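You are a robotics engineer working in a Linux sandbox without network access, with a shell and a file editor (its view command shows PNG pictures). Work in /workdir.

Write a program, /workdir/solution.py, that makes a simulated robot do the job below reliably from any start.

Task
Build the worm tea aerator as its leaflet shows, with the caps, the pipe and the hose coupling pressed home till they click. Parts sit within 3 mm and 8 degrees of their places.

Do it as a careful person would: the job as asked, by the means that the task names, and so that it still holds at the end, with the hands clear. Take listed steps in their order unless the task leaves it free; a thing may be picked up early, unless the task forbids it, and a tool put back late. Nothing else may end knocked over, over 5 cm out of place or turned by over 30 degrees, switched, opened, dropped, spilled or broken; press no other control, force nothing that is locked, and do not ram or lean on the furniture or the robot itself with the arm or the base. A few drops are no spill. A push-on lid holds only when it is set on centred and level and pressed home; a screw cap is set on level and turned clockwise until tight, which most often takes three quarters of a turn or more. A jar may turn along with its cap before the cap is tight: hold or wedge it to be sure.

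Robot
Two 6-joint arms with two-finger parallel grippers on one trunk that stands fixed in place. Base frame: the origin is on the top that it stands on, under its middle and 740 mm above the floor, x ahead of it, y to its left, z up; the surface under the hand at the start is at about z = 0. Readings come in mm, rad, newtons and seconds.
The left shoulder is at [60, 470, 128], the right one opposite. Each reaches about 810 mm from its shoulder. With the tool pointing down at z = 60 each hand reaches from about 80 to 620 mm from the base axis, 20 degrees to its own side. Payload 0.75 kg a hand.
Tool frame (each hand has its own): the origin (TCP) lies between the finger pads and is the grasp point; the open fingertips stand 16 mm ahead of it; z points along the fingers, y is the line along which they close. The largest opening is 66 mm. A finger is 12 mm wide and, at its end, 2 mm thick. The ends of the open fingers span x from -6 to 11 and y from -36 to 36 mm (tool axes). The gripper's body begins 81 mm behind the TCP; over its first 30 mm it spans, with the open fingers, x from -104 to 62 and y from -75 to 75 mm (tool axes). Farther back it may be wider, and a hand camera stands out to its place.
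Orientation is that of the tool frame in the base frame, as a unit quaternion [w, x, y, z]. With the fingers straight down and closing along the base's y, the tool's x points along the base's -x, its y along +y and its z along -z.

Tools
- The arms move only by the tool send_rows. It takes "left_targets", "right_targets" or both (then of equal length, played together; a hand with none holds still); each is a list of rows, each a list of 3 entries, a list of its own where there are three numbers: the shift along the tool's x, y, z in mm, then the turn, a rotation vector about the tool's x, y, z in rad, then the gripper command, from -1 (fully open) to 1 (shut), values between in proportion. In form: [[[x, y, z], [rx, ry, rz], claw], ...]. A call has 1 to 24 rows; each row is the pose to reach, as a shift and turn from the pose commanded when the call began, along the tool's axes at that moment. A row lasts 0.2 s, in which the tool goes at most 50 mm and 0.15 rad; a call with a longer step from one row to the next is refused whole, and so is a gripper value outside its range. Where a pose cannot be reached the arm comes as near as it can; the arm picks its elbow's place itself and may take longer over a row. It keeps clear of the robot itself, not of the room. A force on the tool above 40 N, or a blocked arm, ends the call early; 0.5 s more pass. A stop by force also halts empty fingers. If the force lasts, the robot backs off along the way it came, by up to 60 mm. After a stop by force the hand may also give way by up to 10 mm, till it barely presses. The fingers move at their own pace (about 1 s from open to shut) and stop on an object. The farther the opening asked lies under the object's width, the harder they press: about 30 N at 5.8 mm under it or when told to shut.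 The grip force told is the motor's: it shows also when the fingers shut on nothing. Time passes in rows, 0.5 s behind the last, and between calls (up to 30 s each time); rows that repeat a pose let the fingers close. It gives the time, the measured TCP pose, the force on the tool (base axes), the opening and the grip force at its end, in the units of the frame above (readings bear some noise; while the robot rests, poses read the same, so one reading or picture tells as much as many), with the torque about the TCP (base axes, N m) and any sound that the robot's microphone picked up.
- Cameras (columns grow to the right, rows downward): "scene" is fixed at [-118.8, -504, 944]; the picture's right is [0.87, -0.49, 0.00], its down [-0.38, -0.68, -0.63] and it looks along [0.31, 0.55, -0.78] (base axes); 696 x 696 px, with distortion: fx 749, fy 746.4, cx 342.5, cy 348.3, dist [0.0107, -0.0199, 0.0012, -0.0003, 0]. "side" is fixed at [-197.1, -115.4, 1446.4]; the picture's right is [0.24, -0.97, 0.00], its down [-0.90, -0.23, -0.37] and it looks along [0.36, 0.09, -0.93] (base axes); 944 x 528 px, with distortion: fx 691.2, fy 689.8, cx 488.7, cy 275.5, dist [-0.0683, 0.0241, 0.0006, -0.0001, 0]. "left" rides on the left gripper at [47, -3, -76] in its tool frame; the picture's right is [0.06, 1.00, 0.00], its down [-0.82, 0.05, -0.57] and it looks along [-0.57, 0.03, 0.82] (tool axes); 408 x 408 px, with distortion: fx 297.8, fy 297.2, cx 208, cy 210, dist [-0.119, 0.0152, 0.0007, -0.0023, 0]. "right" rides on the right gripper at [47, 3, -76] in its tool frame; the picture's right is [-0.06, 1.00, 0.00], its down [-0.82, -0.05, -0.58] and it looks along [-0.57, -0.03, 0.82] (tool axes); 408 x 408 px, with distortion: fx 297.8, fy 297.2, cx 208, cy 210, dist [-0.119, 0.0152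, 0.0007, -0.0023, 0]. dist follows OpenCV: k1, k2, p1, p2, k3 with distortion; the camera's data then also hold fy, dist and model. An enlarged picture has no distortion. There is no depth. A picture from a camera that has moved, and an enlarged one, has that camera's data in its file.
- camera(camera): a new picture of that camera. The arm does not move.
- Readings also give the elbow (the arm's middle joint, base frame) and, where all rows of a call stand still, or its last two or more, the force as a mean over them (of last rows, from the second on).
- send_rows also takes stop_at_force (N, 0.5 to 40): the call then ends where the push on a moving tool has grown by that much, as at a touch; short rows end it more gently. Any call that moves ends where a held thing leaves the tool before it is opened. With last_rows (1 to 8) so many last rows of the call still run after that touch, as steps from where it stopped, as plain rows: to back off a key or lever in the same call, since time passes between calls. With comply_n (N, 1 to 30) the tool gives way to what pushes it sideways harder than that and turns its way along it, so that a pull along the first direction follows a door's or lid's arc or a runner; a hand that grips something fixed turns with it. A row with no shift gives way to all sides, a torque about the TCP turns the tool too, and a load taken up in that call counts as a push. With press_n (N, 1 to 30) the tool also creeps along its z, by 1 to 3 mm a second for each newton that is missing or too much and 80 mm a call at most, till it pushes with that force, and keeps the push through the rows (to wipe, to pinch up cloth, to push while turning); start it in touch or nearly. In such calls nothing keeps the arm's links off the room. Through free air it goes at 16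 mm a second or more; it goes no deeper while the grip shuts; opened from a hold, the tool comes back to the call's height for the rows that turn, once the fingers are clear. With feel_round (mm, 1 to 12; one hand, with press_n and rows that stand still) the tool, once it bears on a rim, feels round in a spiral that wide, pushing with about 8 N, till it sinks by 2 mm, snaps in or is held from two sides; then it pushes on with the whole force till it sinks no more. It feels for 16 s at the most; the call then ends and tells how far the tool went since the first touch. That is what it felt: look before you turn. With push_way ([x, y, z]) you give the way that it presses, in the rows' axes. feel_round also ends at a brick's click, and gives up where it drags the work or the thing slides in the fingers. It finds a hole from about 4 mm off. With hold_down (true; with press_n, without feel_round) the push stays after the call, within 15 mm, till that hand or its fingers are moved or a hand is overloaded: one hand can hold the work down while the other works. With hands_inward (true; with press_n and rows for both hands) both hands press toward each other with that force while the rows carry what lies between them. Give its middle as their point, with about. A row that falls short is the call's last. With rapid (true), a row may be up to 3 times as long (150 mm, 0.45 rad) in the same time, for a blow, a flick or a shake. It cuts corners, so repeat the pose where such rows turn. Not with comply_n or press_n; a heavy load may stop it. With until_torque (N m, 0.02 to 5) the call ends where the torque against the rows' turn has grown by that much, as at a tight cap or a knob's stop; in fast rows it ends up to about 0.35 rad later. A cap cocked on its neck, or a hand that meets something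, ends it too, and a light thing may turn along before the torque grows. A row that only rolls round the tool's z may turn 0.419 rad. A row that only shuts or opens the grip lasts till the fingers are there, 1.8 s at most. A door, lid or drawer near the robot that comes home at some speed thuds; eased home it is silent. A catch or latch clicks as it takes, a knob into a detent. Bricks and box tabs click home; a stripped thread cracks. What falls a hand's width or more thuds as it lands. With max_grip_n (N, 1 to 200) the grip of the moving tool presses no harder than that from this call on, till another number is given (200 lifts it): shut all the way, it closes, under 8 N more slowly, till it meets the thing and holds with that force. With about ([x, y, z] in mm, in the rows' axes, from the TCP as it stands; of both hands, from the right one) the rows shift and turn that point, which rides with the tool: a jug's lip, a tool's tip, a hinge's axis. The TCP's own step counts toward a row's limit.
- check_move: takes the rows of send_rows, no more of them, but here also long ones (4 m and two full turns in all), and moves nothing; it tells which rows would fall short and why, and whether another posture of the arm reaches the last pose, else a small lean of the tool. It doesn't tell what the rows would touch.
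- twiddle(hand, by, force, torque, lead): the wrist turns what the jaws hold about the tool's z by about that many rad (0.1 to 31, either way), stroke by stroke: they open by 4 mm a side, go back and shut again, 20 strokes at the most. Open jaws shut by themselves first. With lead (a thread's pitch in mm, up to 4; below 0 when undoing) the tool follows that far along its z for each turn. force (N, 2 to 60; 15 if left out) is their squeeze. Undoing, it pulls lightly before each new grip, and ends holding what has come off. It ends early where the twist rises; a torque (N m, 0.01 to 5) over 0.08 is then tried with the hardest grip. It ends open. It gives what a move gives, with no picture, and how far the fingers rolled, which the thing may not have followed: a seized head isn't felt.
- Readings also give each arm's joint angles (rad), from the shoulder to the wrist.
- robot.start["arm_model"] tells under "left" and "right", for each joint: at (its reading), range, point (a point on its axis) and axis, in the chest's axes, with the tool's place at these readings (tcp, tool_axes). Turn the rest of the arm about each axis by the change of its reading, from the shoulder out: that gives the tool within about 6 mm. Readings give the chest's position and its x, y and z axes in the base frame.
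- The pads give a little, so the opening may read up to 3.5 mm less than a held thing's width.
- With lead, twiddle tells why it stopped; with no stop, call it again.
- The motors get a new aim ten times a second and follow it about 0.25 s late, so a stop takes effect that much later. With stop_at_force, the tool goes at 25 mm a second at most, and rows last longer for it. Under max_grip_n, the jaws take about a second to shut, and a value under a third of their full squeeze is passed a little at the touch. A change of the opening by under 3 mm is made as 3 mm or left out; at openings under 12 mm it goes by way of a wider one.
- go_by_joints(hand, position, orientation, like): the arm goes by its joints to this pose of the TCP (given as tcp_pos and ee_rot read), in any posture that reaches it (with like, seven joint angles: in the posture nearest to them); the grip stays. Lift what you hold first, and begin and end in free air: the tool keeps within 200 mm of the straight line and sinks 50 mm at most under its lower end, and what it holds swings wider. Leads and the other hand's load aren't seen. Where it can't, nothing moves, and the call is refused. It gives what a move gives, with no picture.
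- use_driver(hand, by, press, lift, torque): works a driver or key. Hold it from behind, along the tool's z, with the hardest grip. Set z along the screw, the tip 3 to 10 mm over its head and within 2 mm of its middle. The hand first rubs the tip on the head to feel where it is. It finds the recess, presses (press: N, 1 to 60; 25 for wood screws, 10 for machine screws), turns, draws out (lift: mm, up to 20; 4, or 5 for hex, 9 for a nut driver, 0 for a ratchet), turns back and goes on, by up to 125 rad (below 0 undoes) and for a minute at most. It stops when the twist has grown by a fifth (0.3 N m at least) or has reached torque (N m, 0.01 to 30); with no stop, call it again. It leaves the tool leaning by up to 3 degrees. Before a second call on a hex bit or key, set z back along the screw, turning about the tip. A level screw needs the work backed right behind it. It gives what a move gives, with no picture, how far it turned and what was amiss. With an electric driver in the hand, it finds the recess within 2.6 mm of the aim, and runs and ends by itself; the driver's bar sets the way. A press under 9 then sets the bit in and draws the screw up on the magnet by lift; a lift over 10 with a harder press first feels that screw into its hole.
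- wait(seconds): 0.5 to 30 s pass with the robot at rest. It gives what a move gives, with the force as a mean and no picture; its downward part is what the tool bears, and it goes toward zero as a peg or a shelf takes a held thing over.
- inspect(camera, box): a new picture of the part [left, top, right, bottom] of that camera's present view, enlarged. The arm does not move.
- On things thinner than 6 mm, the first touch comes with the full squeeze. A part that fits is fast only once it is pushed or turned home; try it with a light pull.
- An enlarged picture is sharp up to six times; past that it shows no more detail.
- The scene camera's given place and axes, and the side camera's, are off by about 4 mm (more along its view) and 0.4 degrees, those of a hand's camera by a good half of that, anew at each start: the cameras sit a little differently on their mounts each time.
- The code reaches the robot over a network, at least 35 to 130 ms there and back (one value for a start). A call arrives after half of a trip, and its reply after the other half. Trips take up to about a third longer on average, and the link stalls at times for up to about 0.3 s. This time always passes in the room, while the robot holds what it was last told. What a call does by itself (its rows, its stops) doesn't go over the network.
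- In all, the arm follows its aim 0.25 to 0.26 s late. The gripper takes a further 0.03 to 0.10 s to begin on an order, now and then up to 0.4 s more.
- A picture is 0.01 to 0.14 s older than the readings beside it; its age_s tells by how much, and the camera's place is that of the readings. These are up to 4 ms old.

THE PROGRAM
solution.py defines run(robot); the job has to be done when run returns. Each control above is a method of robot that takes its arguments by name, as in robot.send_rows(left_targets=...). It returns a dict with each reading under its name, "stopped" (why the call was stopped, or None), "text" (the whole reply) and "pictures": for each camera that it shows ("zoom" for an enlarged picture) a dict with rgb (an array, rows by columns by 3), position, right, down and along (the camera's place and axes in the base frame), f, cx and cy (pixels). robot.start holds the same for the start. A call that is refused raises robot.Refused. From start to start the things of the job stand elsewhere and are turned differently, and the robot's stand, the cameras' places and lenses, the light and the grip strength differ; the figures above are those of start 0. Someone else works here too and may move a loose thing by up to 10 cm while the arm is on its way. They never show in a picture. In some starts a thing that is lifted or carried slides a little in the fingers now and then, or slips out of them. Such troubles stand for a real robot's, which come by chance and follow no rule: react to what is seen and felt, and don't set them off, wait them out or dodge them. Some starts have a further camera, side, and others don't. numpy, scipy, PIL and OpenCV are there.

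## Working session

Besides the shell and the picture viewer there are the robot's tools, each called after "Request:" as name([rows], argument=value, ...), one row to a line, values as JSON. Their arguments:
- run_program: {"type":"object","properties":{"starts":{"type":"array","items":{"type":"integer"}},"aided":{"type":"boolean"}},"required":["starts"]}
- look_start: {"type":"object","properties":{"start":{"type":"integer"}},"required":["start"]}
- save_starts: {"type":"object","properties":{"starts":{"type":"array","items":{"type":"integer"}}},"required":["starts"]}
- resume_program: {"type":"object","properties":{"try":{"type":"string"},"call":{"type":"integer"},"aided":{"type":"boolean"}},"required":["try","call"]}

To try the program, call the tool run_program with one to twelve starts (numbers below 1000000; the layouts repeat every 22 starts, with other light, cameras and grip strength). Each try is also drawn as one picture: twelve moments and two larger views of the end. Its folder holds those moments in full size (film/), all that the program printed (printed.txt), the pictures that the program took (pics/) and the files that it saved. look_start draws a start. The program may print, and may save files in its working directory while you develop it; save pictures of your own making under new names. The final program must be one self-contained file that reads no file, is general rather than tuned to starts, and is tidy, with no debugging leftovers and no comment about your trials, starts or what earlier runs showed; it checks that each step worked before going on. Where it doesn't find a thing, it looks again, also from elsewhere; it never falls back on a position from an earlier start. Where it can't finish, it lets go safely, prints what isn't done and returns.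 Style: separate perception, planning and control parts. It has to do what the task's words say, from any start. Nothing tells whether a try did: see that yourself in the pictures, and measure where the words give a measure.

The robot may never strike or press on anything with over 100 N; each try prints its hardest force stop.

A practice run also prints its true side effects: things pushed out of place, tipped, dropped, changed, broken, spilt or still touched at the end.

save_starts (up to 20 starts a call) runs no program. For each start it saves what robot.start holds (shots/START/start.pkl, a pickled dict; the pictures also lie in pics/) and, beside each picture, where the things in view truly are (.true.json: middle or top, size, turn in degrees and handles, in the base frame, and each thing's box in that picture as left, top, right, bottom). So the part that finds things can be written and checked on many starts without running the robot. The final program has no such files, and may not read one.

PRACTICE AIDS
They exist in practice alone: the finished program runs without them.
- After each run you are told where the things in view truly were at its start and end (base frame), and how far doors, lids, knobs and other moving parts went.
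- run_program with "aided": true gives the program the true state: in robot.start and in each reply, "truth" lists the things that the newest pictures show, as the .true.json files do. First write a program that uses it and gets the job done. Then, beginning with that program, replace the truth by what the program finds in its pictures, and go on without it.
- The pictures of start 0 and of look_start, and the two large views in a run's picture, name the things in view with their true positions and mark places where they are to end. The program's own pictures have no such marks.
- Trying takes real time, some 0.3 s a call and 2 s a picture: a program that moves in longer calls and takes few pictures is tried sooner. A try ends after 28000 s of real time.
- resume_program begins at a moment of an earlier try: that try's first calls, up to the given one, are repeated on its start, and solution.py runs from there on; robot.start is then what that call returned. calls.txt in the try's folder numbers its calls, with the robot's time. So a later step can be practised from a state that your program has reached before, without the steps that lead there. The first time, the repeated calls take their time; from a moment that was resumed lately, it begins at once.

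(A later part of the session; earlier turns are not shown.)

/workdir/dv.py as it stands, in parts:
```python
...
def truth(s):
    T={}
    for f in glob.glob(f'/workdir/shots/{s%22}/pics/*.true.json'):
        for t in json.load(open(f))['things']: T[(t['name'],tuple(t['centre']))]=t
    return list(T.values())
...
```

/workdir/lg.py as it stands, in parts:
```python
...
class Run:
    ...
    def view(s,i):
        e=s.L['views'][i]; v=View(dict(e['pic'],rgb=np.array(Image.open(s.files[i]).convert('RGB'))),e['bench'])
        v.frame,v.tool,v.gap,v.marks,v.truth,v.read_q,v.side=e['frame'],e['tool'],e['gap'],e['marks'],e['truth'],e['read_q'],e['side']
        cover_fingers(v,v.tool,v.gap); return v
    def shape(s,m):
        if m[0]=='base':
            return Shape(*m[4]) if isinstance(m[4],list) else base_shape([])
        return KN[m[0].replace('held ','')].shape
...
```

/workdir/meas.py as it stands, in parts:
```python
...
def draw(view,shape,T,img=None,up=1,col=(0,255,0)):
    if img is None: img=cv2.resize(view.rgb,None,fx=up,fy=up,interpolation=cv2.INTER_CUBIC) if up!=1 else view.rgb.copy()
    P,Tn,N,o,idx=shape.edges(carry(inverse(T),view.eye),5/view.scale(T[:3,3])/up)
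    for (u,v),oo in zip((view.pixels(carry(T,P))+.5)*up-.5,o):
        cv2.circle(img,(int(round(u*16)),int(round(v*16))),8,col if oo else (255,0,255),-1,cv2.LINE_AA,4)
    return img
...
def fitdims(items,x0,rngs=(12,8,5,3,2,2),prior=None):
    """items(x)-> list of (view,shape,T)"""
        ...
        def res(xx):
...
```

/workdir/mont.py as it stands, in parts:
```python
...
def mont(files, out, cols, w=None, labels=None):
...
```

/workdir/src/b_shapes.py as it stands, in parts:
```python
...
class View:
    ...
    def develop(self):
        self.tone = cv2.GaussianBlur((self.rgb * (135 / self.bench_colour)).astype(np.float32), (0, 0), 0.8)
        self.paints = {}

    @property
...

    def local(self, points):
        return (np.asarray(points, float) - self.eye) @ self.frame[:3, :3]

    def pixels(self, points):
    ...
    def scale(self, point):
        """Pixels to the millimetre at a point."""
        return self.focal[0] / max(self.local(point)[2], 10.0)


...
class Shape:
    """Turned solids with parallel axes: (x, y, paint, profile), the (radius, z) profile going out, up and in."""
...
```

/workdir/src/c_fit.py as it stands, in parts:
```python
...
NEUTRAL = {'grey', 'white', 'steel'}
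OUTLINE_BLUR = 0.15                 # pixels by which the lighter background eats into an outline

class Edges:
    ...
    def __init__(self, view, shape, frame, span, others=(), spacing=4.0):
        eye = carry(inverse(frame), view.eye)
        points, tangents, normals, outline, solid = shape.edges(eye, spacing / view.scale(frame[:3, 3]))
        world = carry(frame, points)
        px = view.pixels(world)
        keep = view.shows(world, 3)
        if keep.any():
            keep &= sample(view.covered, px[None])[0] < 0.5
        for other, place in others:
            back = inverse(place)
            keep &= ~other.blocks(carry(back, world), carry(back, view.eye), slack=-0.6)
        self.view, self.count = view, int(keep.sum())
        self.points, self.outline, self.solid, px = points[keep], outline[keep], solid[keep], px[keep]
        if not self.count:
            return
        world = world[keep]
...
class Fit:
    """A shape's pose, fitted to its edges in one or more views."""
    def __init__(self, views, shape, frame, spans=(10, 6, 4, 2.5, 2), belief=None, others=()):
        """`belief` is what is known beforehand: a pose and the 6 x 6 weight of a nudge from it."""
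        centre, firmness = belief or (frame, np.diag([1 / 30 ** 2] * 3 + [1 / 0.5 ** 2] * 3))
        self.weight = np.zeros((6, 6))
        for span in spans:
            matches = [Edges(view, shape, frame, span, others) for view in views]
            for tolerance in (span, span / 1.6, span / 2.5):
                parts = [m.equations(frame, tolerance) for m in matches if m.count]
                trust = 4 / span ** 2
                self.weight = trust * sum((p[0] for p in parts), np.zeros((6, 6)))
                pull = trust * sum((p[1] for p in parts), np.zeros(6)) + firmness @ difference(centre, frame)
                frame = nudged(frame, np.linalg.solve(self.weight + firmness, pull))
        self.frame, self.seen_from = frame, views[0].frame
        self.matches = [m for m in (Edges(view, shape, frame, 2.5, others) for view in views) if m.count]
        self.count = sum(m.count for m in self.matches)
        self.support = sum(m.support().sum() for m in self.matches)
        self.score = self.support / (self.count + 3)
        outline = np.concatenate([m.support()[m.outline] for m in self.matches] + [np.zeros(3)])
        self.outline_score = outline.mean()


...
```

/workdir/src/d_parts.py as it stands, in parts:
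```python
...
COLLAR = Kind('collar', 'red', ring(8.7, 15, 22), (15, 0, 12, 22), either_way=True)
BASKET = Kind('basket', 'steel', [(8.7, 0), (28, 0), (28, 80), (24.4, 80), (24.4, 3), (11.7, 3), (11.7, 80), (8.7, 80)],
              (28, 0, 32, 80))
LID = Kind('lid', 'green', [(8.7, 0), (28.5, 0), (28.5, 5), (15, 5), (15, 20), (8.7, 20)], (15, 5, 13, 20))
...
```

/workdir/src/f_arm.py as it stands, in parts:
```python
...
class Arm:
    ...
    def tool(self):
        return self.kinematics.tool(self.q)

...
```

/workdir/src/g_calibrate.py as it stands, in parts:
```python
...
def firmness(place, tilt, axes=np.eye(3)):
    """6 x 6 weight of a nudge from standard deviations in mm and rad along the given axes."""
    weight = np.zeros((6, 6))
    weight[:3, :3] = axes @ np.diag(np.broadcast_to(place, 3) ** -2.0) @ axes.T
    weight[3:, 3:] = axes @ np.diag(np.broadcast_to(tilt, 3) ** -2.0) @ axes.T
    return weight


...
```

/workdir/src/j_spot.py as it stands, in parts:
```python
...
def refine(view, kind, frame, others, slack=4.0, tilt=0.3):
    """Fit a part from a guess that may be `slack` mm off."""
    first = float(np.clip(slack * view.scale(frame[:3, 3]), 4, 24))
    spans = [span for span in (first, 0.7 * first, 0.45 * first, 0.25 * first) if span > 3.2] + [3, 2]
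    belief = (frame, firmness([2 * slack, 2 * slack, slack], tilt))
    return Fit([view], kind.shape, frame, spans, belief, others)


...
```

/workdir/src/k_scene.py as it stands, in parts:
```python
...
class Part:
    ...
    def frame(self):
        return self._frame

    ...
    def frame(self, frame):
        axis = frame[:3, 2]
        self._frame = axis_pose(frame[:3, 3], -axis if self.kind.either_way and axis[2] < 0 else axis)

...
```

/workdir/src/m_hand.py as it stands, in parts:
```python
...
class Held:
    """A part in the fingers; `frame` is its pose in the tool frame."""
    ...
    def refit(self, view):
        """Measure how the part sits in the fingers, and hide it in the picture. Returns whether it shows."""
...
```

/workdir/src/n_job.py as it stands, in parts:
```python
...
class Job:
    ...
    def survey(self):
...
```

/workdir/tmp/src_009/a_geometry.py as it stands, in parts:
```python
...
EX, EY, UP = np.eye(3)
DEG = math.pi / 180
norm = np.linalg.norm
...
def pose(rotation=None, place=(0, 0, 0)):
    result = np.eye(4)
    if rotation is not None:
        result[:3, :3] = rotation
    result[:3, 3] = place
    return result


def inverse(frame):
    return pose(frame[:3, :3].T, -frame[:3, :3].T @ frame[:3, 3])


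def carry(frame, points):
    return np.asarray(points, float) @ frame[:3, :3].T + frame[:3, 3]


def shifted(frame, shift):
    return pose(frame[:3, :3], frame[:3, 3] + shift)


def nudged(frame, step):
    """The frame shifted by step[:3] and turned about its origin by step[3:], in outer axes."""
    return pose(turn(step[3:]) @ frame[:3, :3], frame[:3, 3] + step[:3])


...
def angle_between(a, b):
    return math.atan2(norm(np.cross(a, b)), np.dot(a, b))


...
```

View /workdir/tmp/m.png

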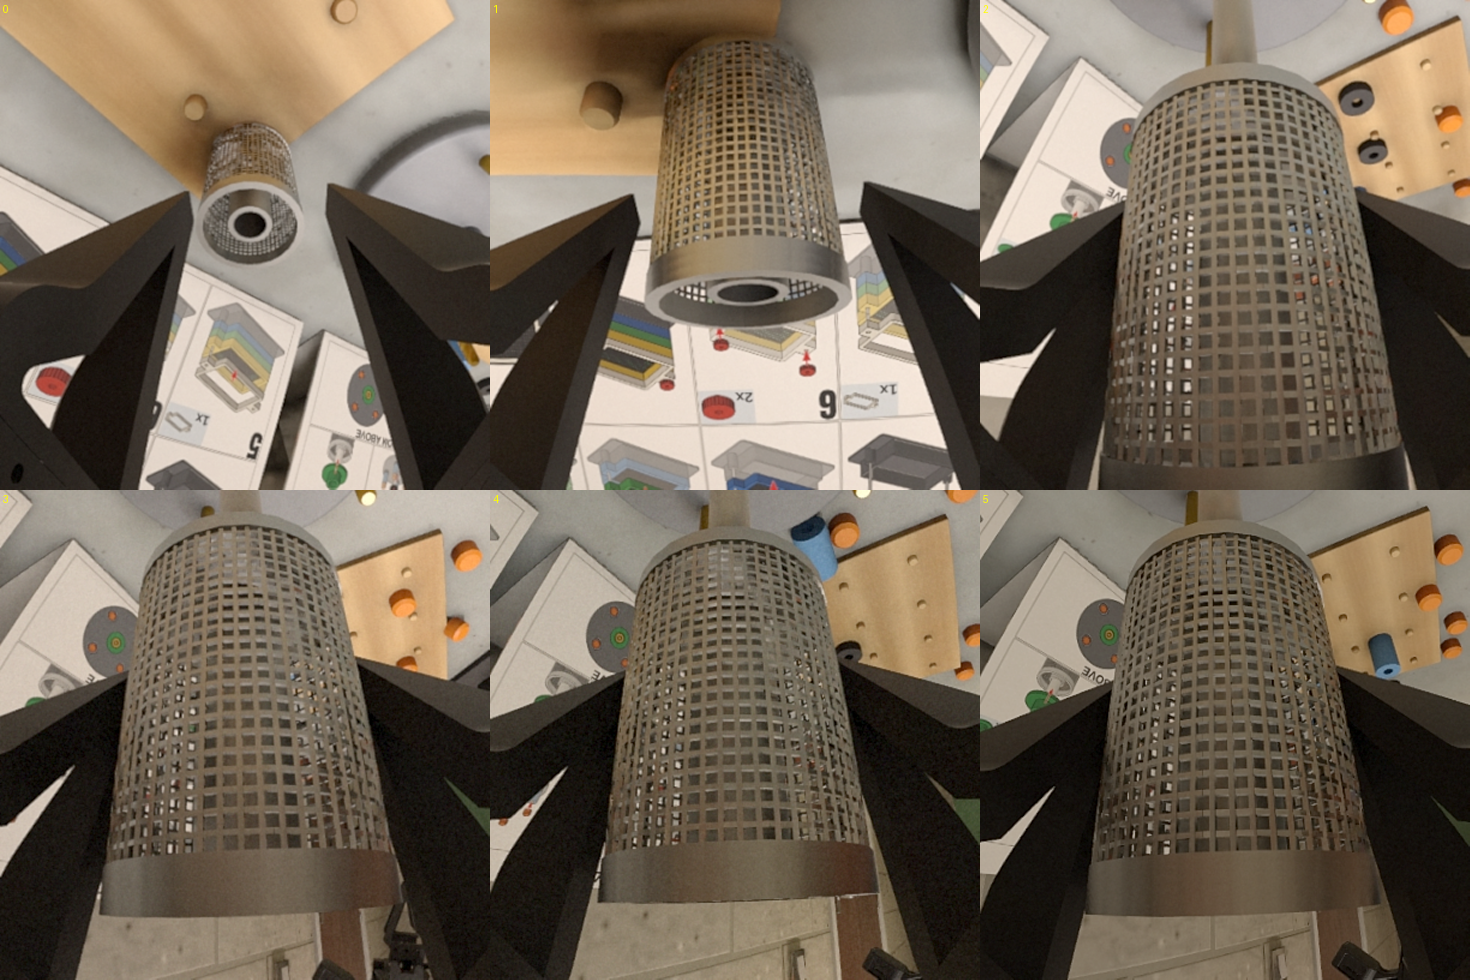

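```bash
cd /workdir && python3 - <<'E'
def sub(f,a,b,n=1):
    s=open(f).read(); assert a in s,(f,a); open(f,'w').write(s.replace(a,b,n))
sub('src/b_shapes.py','''    def local(self, points):''','''    def smoothed(self, grain):
        """The same view without patterns finer than `grain` pixels."""
        size = int(grain / 2) * 2 + 1
        if size not in self.smoothings:
            smooth = self.smoothings[size] = copy.copy(self)
            smooth.rgb = cv2.medianBlur(np.ascontiguousarray(self.rgb), size) if size > 1 else self.rgb
            smooth.develop()
        self.smoothings[size].frame, self.smoothings[size].covered = self.frame, self.covered
        return self.smoothings[size]

    def local(self, points):''')
sub('src/b_shapes.py',"        self.paints = {}\n","        self.paints, self.smoothings = {}, {}\n")
E
cat > bask.py <<'E'
from lg import *
def shp(x): 
    rp,hp,rw,hb,rb,ri,rt=x[:7]
    return Shape((0,0,'steel',np.array([(8.7,0),(rp,0),(rp,hp),(rw,hp),(rw,80-hb),(rb,80-hb),(rb,80),(ri,80),(ri,3),(rt,3),(rt,80),(8.7,80)])-[0,40]))
V=[];T=[]
for s in (0,1,3,6,8):
    W,arms,base=survey(RUNS[s])
    for v in W:
        if isinstance(v.tag,tuple) and v.tag[0]=='mesh basket':
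            c=np.array(v.tag[1],float); sv=v.smoothed(3.6*v.scale(c))
            f=max((Fit([sv],BASKET.shape,pose(None,c+[dx,dy,0]),(14,10,6,4,3,2),(pose(None,c),firmness(4,.02))) for dx in(-3,0,3) for dy in(-3,0,3)),key=lambda f:f.score)
            print(s,v.scale(c),f.score,f.frame[:3,3]-c); V.append(sv); T.append(f.frame)
def items(x): return [(v,shp(x),nudged(t,np.r_[x[7+3*i:10+3*i],0,0,0])) for i,(v,t) in enumerate(zip(V,T))]
V,T=V[:6],T[:6]
x0=np.r_[27.3,4,26.8,7,28,24.4,11.7,np.zeros(3*len(V))]
x,m=fitdims(items,x0,rngs=(4,3,2),prior=np.r_[.5,.5,.5,.5,100,.5,.5,np.zeros(3*len(V))+.3]); print(x,m)
mont([draw(v,s,t) for v,s,t in items(x)],'tmp/m.png',3,450)
E
time python3 bask.py
```

```text
0 3.2187078716336495 0.6147506033091963 [-0.72 -1.24 -3.58]
0 3.5094218920781834 0.4878826954748262 [ 1.05  3.11 -0.6 ]
0 3.8577810971377193 0.581504869794743 [-2.51  2.33 -0.16]
0 3.652191720048927 0.6013701805660804 [ 0.4   4.75 -1.3 ]
1 3.887259796938355 0.5515322573149667 [-4.21 -0.52 -1.99]
1 3.6883296651802975 0.5915897593423012 [-2.85  1.29 -3.13]
3 3.6191142175621414 0.6162170879503742 [ 1.4   1.58 -1.64]
6 3.5717667091859924 0.4841207241171802 [ 5.23  3.37 -1.11]
6 3.70352622299715 0.5626234697849762 [ 5.52  5.06 -1.39]
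8 3.6042073655104523 0.46238327692238224 [ 2.03  4.25 -1.22]
8 3.695006862400602 0.5187612749128212 [ 0.51  0.39 -2.7 ]
[27.87  4.3  26.94 25.77 28.1  24.41 11.59  0.18 -0.31 -0.36  0.49  0.38 -0.58 -0.07  0.01 -0.81  0.21  0.5  -1.29  0.11  0.03 -0.38  0.07  0.06 -0.11] 0.17909090074006795
real	0m12.505s
user	0m12.885s
sys	0m0.270s
```

View /workdir/tmp/m.png

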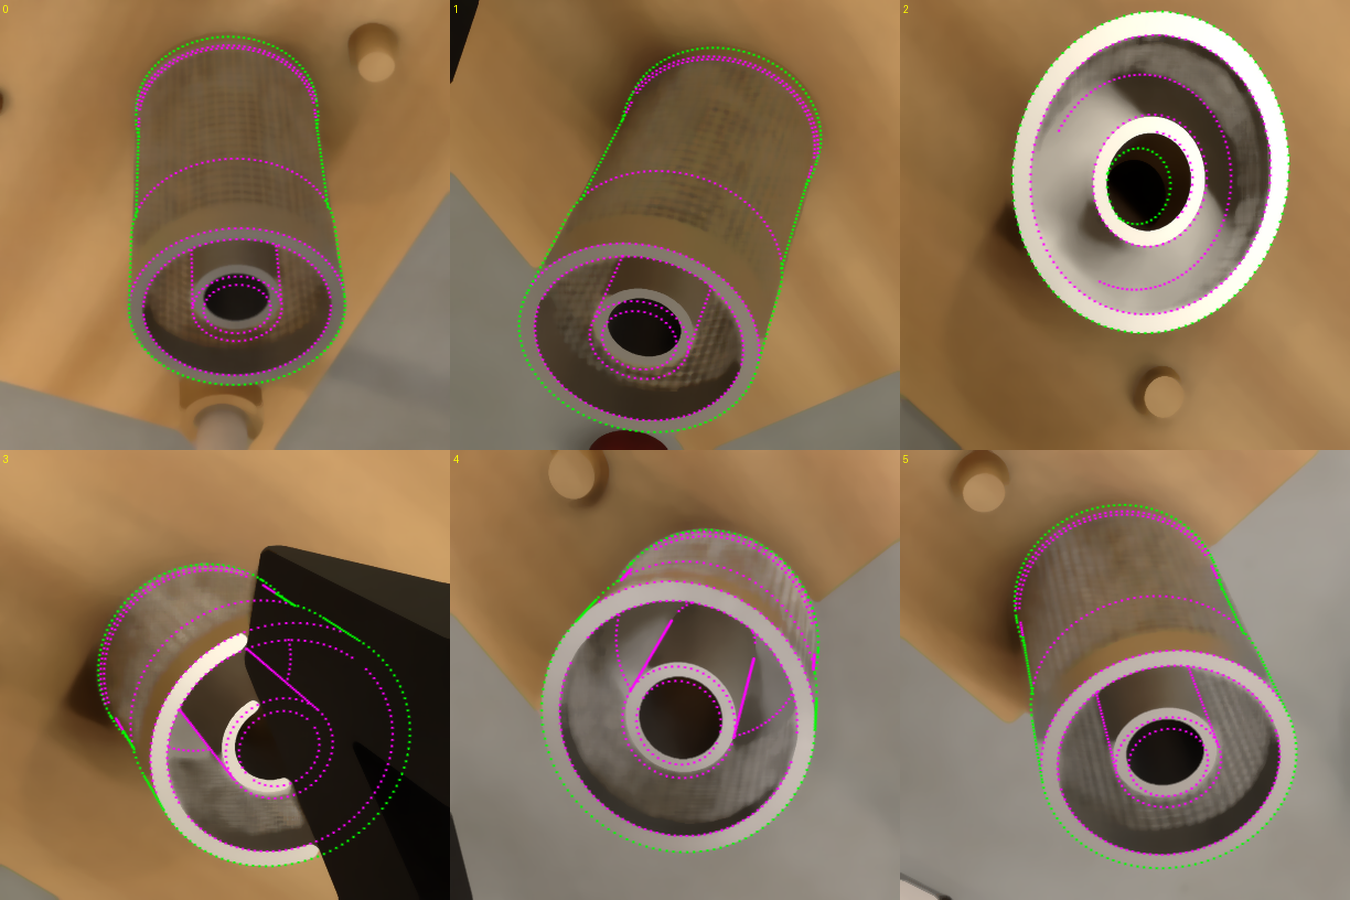

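```bash
cd /workdir && python3 - <<'E'
s=open('bask.py').read()
s=s.replace("rp,hp,rw,hb,rb,ri,rt=x[:7]","rp,ht,rw,rh,rb,ri,rt=x[:7]").replace("[(8.7,0),(rp,0),(rp,hp),(rw,hp),(rw,80-hb),(rb,80-hb),(rb,80),(ri,80),(ri,3),(rt,3),(rt,80),(8.7,80)]","[(rh,0),(rp,0),(rp,3.5),(rw,6),(rw,68),(rb,70.5),(rb,80),(ri,80),(ri,4),(rt,4),(rt,ht),(rh,ht)]").replace("27.3,4,26.8,7,28,24.4,11.7","27.8,78,26.9,8.7,28,24.4,11.7").replace("V,T=V[:6],T[:6]","V,T=V[:3]+V[4:],T[:3]+T[4:]").replace("mont([","#mont([").replace("print(x,m)","print(x[:7],m)")
open('bask.py','w').write(s)
E
python3 bask.py | tail -1
```

```text
[27.87 75.98 27.18  8.59 28.   24.31 11.53] 0.1541744252911271
```

```bash
cd /workdir && python3 - <<'E'
def sub(f,a,b,n=1):
    s=open(f).read(); assert a in s,(f,a); open(f,'w').write(s.replace(a,b,n))
sub('src/d_parts.py',"""[(8.7, 0), (28, 0), (28, 80), (24.4, 80), (24.4, 3), (11.7, 3), (11.7, 80), (8.7, 80)],
              (28, 0, 32, 80))""","""[(8.6, 0), (27.9, 0), (27.9, 3.5), (27.1, 6), (27.1, 68), (28, 70.5), (28, 80),
                                  (24.3, 80), (24.3, 4), (11.55, 4), (11.55, 76), (8.6, 76)], (27.1, 8, 32, 66))""")
sub('src/c_fit.py',"""        self.weight = np.zeros((6, 6))
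        for span in spans:""","""        if shape.paints == ['steel']:
            views = [view.smoothed(MESH_PITCH * view.scale(frame[:3, 3])) for view in views]
        self.weight = np.zeros((6, 6))
        for span in spans:""")
sub('src/c_fit.py',"OUTLINE_BLUR =","MESH_PITCH = 3.6\nOUTLINE_BLUR =")
sub('src/c_fit.py',"""        if keep.any():
""","""        if len(shape.paints) > 1:
            keep &= np.array(shape.paints)[solid] != 'steel'
        if keep.any():
""")
E
cat > bask2.py <<'E'
from lg import *
import det
out=[];lab=[]
for s in (0,1,3,4):
    R=Run('012_start%d'%s); T=[t for t in truth(s) if t['name']=='mesh basket'][0]; c=np.array(T['centre'],float)
    for i,e in enumerate(R.L['views']):
        if i<26: continue
        for m in e['marks']:
            if m[0]=='basket' and m[1][2,3]<70 and len(m)==4 or m[0]=='basket' and len(m)==6 and norm(e['frame'][:3,3]-c)<260:
                v=R.view(i); f=refine(v,BASKET,m[1],[],4.0,.08); g=refine(v,BASKET,pose(m[1][:3,:3],[*m[1][:2,3],49]),[],4.0,.08)
                print(s,i,'old %.2f'%m[2],m[1][:3,3]-c,'new %.2f'%f.score,f.frame[:3,3]-c,'from49 %.2f'%g.score,g.frame[:3,3]-c,'%.1f'%(angle_between(g.frame[:3,2],UP)/DEG))
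            if m[0]=='held basket':
                v=R.view(i); H=Held(BASKET,inverse(v.tool)@m[1]); res=[]
                for dz in (0,4,8,-4):
                    v=R.view(i); H=Held(BASKET,inverse(v.tool)@shifted(m[1],m[1][:3,2]*dz)); H.refit(v); sc=v.marks[-1][2] if len(v.marks)>len(e['marks']) else float(open('trace.txt').readlines()[-1].split('held')[1].split()[0])
                    res.append((sc,H.frame)); 
                print(s,i,'held old %.2f'%m[2],carry(inverse(v.tool)@m[1],BASKET.mouth),*['| %.2f %s'%(a,carry(b,BASKET.mouth)[[0,2]].round(1)) for a,b in res])
                if not lab or lab[-1][0]!=str(s): v=R.view(i); out.append(draw(v.smoothed(3.6*v.scale(m[1][:3,3])),BASKET.shape,v.tool@max(res,key=lambda r:r[0])[1])); lab.append('%d %d'%(s,i))
mont(out,'tmp/m.png',4,380,lab)
E
python3 bask2.py
```

```text
0 36 old 0.79 [-0.46  0.87  1.24] new 0.81 [-0.3   0.97  0.94] from49 0.81 [-0.27  0.99  0.91] 0.6
0 37 old 0.71 [1.68 0.89 0.69] new 0.59 [-0.34  0.73  1.23] from49 0.59 [-0.33  0.73  1.22] 0.5
0 38 held old 0.68 [18.1   0.24 31.34] | 0.64 [21. 30.] | 0.67 [20.8 29.7] | 0.40 [18.8 23.5] | 0.68 [20.6 29.3]
0 39 held old 0.68 [18.03  0.47 31.47] | 0.51 [17.5 30.8] | 0.67 [20.6 29.2] | 0.42 [18.4 23.2] | 0.68 [20.7 29.2]
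0 40 held old 0.77 [17.92  0.75 31.59] | 0.53 [20.9 29.8] | 0.52 [21.  29.9] | 0.54 [20.9 29.8] | 0.63 [20.6 29.4]
0 41 held old 0.78 [17.78  0.78 31.52] | 0.53 [17.  31.3] | 0.59 [20.8 29.6] | 0.43 [19.1 30.7] | 0.66 [20.7 29.2]
0 42 held old 0.77 [17.81  0.75 31.52] | 0.55 [17.  31.5] | 0.64 [21.2 30.3] | 0.52 [17.  31.4] | 0.68 [20.6 29.3]
0 43 held old 0.78 [17.77  0.81 31.57] | 0.59 [17.  31.6] | 0.65 [21.2 30.2] | 0.60 [17.  31.6] | 0.68 [20.6 29.3]
0 44 held old 0.77 [17.73  0.63 32.2 ] | 0.46 [17.4 32.3] | 0.58 [20.8 30.7] | 0.38 [18.7 24.2] | 0.63 [20.4 30. ]
0 45 held old 0.70 [17.94  0.3  32.2 ] | 0.44 [17.8 32.4] | 0.44 [17.8 32.4] | 0.50 [16.7 32. ] | 0.53 [20.2 30.2]
1 36 old 0.59 [-2.86  0.49 -9.49] new 0.47 [-3.35  0.71 -8.53] from49 0.48 [-3.01  0.6  -5.5 ] 4.3
1 37 old 0.50 [  0.49  -0.67 -11.66] new 0.35 [-6.38 -1.02 -9.85] from49 0.45 [-5.04 -0.75 -0.77] 3.3
1 38 old 0.50 [  1.29  -0.61 -12.19] new 0.31 [  0.48   0.1  -12.28] from49 0.42 [ 0.47  0.02 -2.28] 2.1
1 39 held old 0.57 [16.16  0.24 30.1 ] | 0.37 [16.5 30.5] | 0.41 [16.4 32.6] | 0.49 [17.4 17. ] | 0.32 [16.1 34.8]
1 40 held old 0.59 [15.78 -0.31 29.96] | 0.36 [16.2 30.3] | 0.30 [13.9 26.4] | 0.43 [17.  16.2] | 0.35 [16.1 35. ]
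3 38 old 0.71 [-1.66  0.07  0.18] new 0.73 [-1.14  0.45 -0.64] from49 0.74 [-1.13  0.45 -0.66] 0.6
3 39 old 0.74 [ 0.61  0.14 -0.33] new 0.55 [-1.44  0.68  0.23] from49 0.54 [-1.45  0.68  0.23] 1.0
3 40 held old 0.78 [15.51  0.25 31.07] | 0.63 [18.3 29.5] | 0.57 [18.4 29.6] | 0.52 [17.9 29.8] | 0.63 [18.3 29.5]
3 41 held old 0.76 [15.46  0.17 31.09] | 0.54 [15.1 31.4] | 0.57 [18.4 29.5] | 0.54 [18.  29.7] | 0.61 [18.3 29.5]
3 42 held old 0.78 [15.45  0.1  31.09] | 0.53 [15.  31.4] | 0.59 [18.3 29.5] | 0.47 [16.3 30.7] | 0.59 [18.3 29.5]
3 43 held old 0.64 [14.65  0.78 29.35] | 0.60 [15.6 31.1] | 0.60 [15.6 31.1] | 0.30 [10.8 22.3] | 0.60 [15.6 31.1]
4 38 old 0.77 [-0.83  2.31  0.6 ] new 0.72 [-1.23  2.46  1.05] from49 0.72 [-1.15  2.54  0.95] 0.3
4 39 old 0.48 [1.67 1.19 0.24] new 0.46 [-1.68  1.46  2.5 ] from49 0.46 [-1.69  1.46  2.5 ] 2.1
4 40 held old 0.74 [16.54  0.57 29.69] | 0.60 [19.2 28.2] | 0.60 [19.2 28.2] | 0.60 [19.2 28.2] | 0.60 [19.2 28.2]
4 41 held old 0.74 [16.47  0.84 29.71] | 0.63 [19.3 28.2] | 0.57 [19.4 28.5] | 0.53 [16.3 20.5] | 0.63 [19.3 28.2]
4 42 held old 0.52 [15.24  0.71 30.99] | 0.41 [16.8 27.6] | 0.35 [15.9 26.6] | 0.34 [ 6.6 31.4] | 0.24 [17.1 34.5]
```

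View /workdir/tmp/m.png

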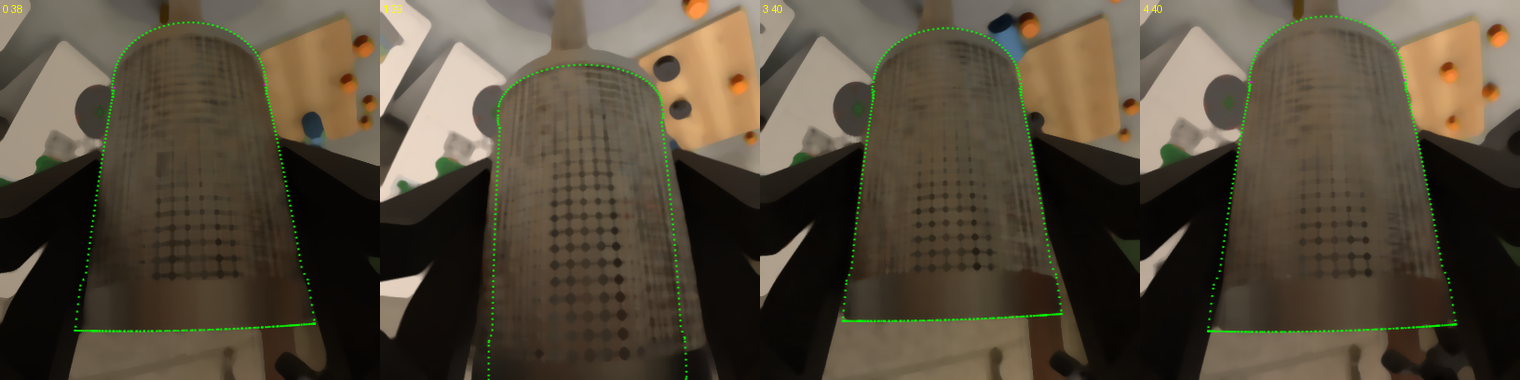

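```bash
cd /workdir && ls && wc -l src/*.py && cat build.py
```

```text
bask.py
bask2.py
bias1.py
body.py
build.py
cal1.py
cal2.py
cal3.py
cal4.py
capfit.py
det.py
dv.py
fing.py
lg.py
meas.py
mont.py
pics
plan1.py
plot.py
prof.py
prof2.py
prof3.py
runs
shots
solution.py
src
srv.py
srv2.py
srv3.py
srv4.py
srv5.py
srv6.py
start0
tmp
trace.txt
   163 src/a_geometry.py
   212 src/b_shapes.py
   141 src/c_fit.py
    89 src/d_parts.py
    24 src/devtrace.py
   100 src/e_gripper.py
   267 src/f_arm.py
    98 src/g_calibrate.py
    78 src/h_route.py
   161 src/i_furniture.py
   115 src/j_spot.py
   246 src/k_scene.py
   281 src/l_grasp.py
   265 src/m_hand.py
   235 src/n_job.py
  2475 total
"""build.py [final]: concatenates src/?_*.py into solution.py"""
import sys,glob,re
final='final' in sys.argv
out=[]
for f in sorted(glob.glob('/workdir/src/?_*.py')):
    L=[l for l in open(f).read().split('\n') if not (l.endswith('# DEV') and (final or l.startswith('from ')))]
    out.append('\n'.join(L).strip('\n'))
s='\n\n\n'.join(out)+'\n'
if not final: s="import os\nfor _v in ('OMP_NUM_THREADS','OPENBLAS_NUM_THREADS'): os.environ[_v]='1'\n"+open('/workdir/src/devtrace.py').read()+'\n'+s
open('/workdir/solution.py','w').write(s); compile(s,'solution.py','exec'); print(len(s.split('\n')),'lines')
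```

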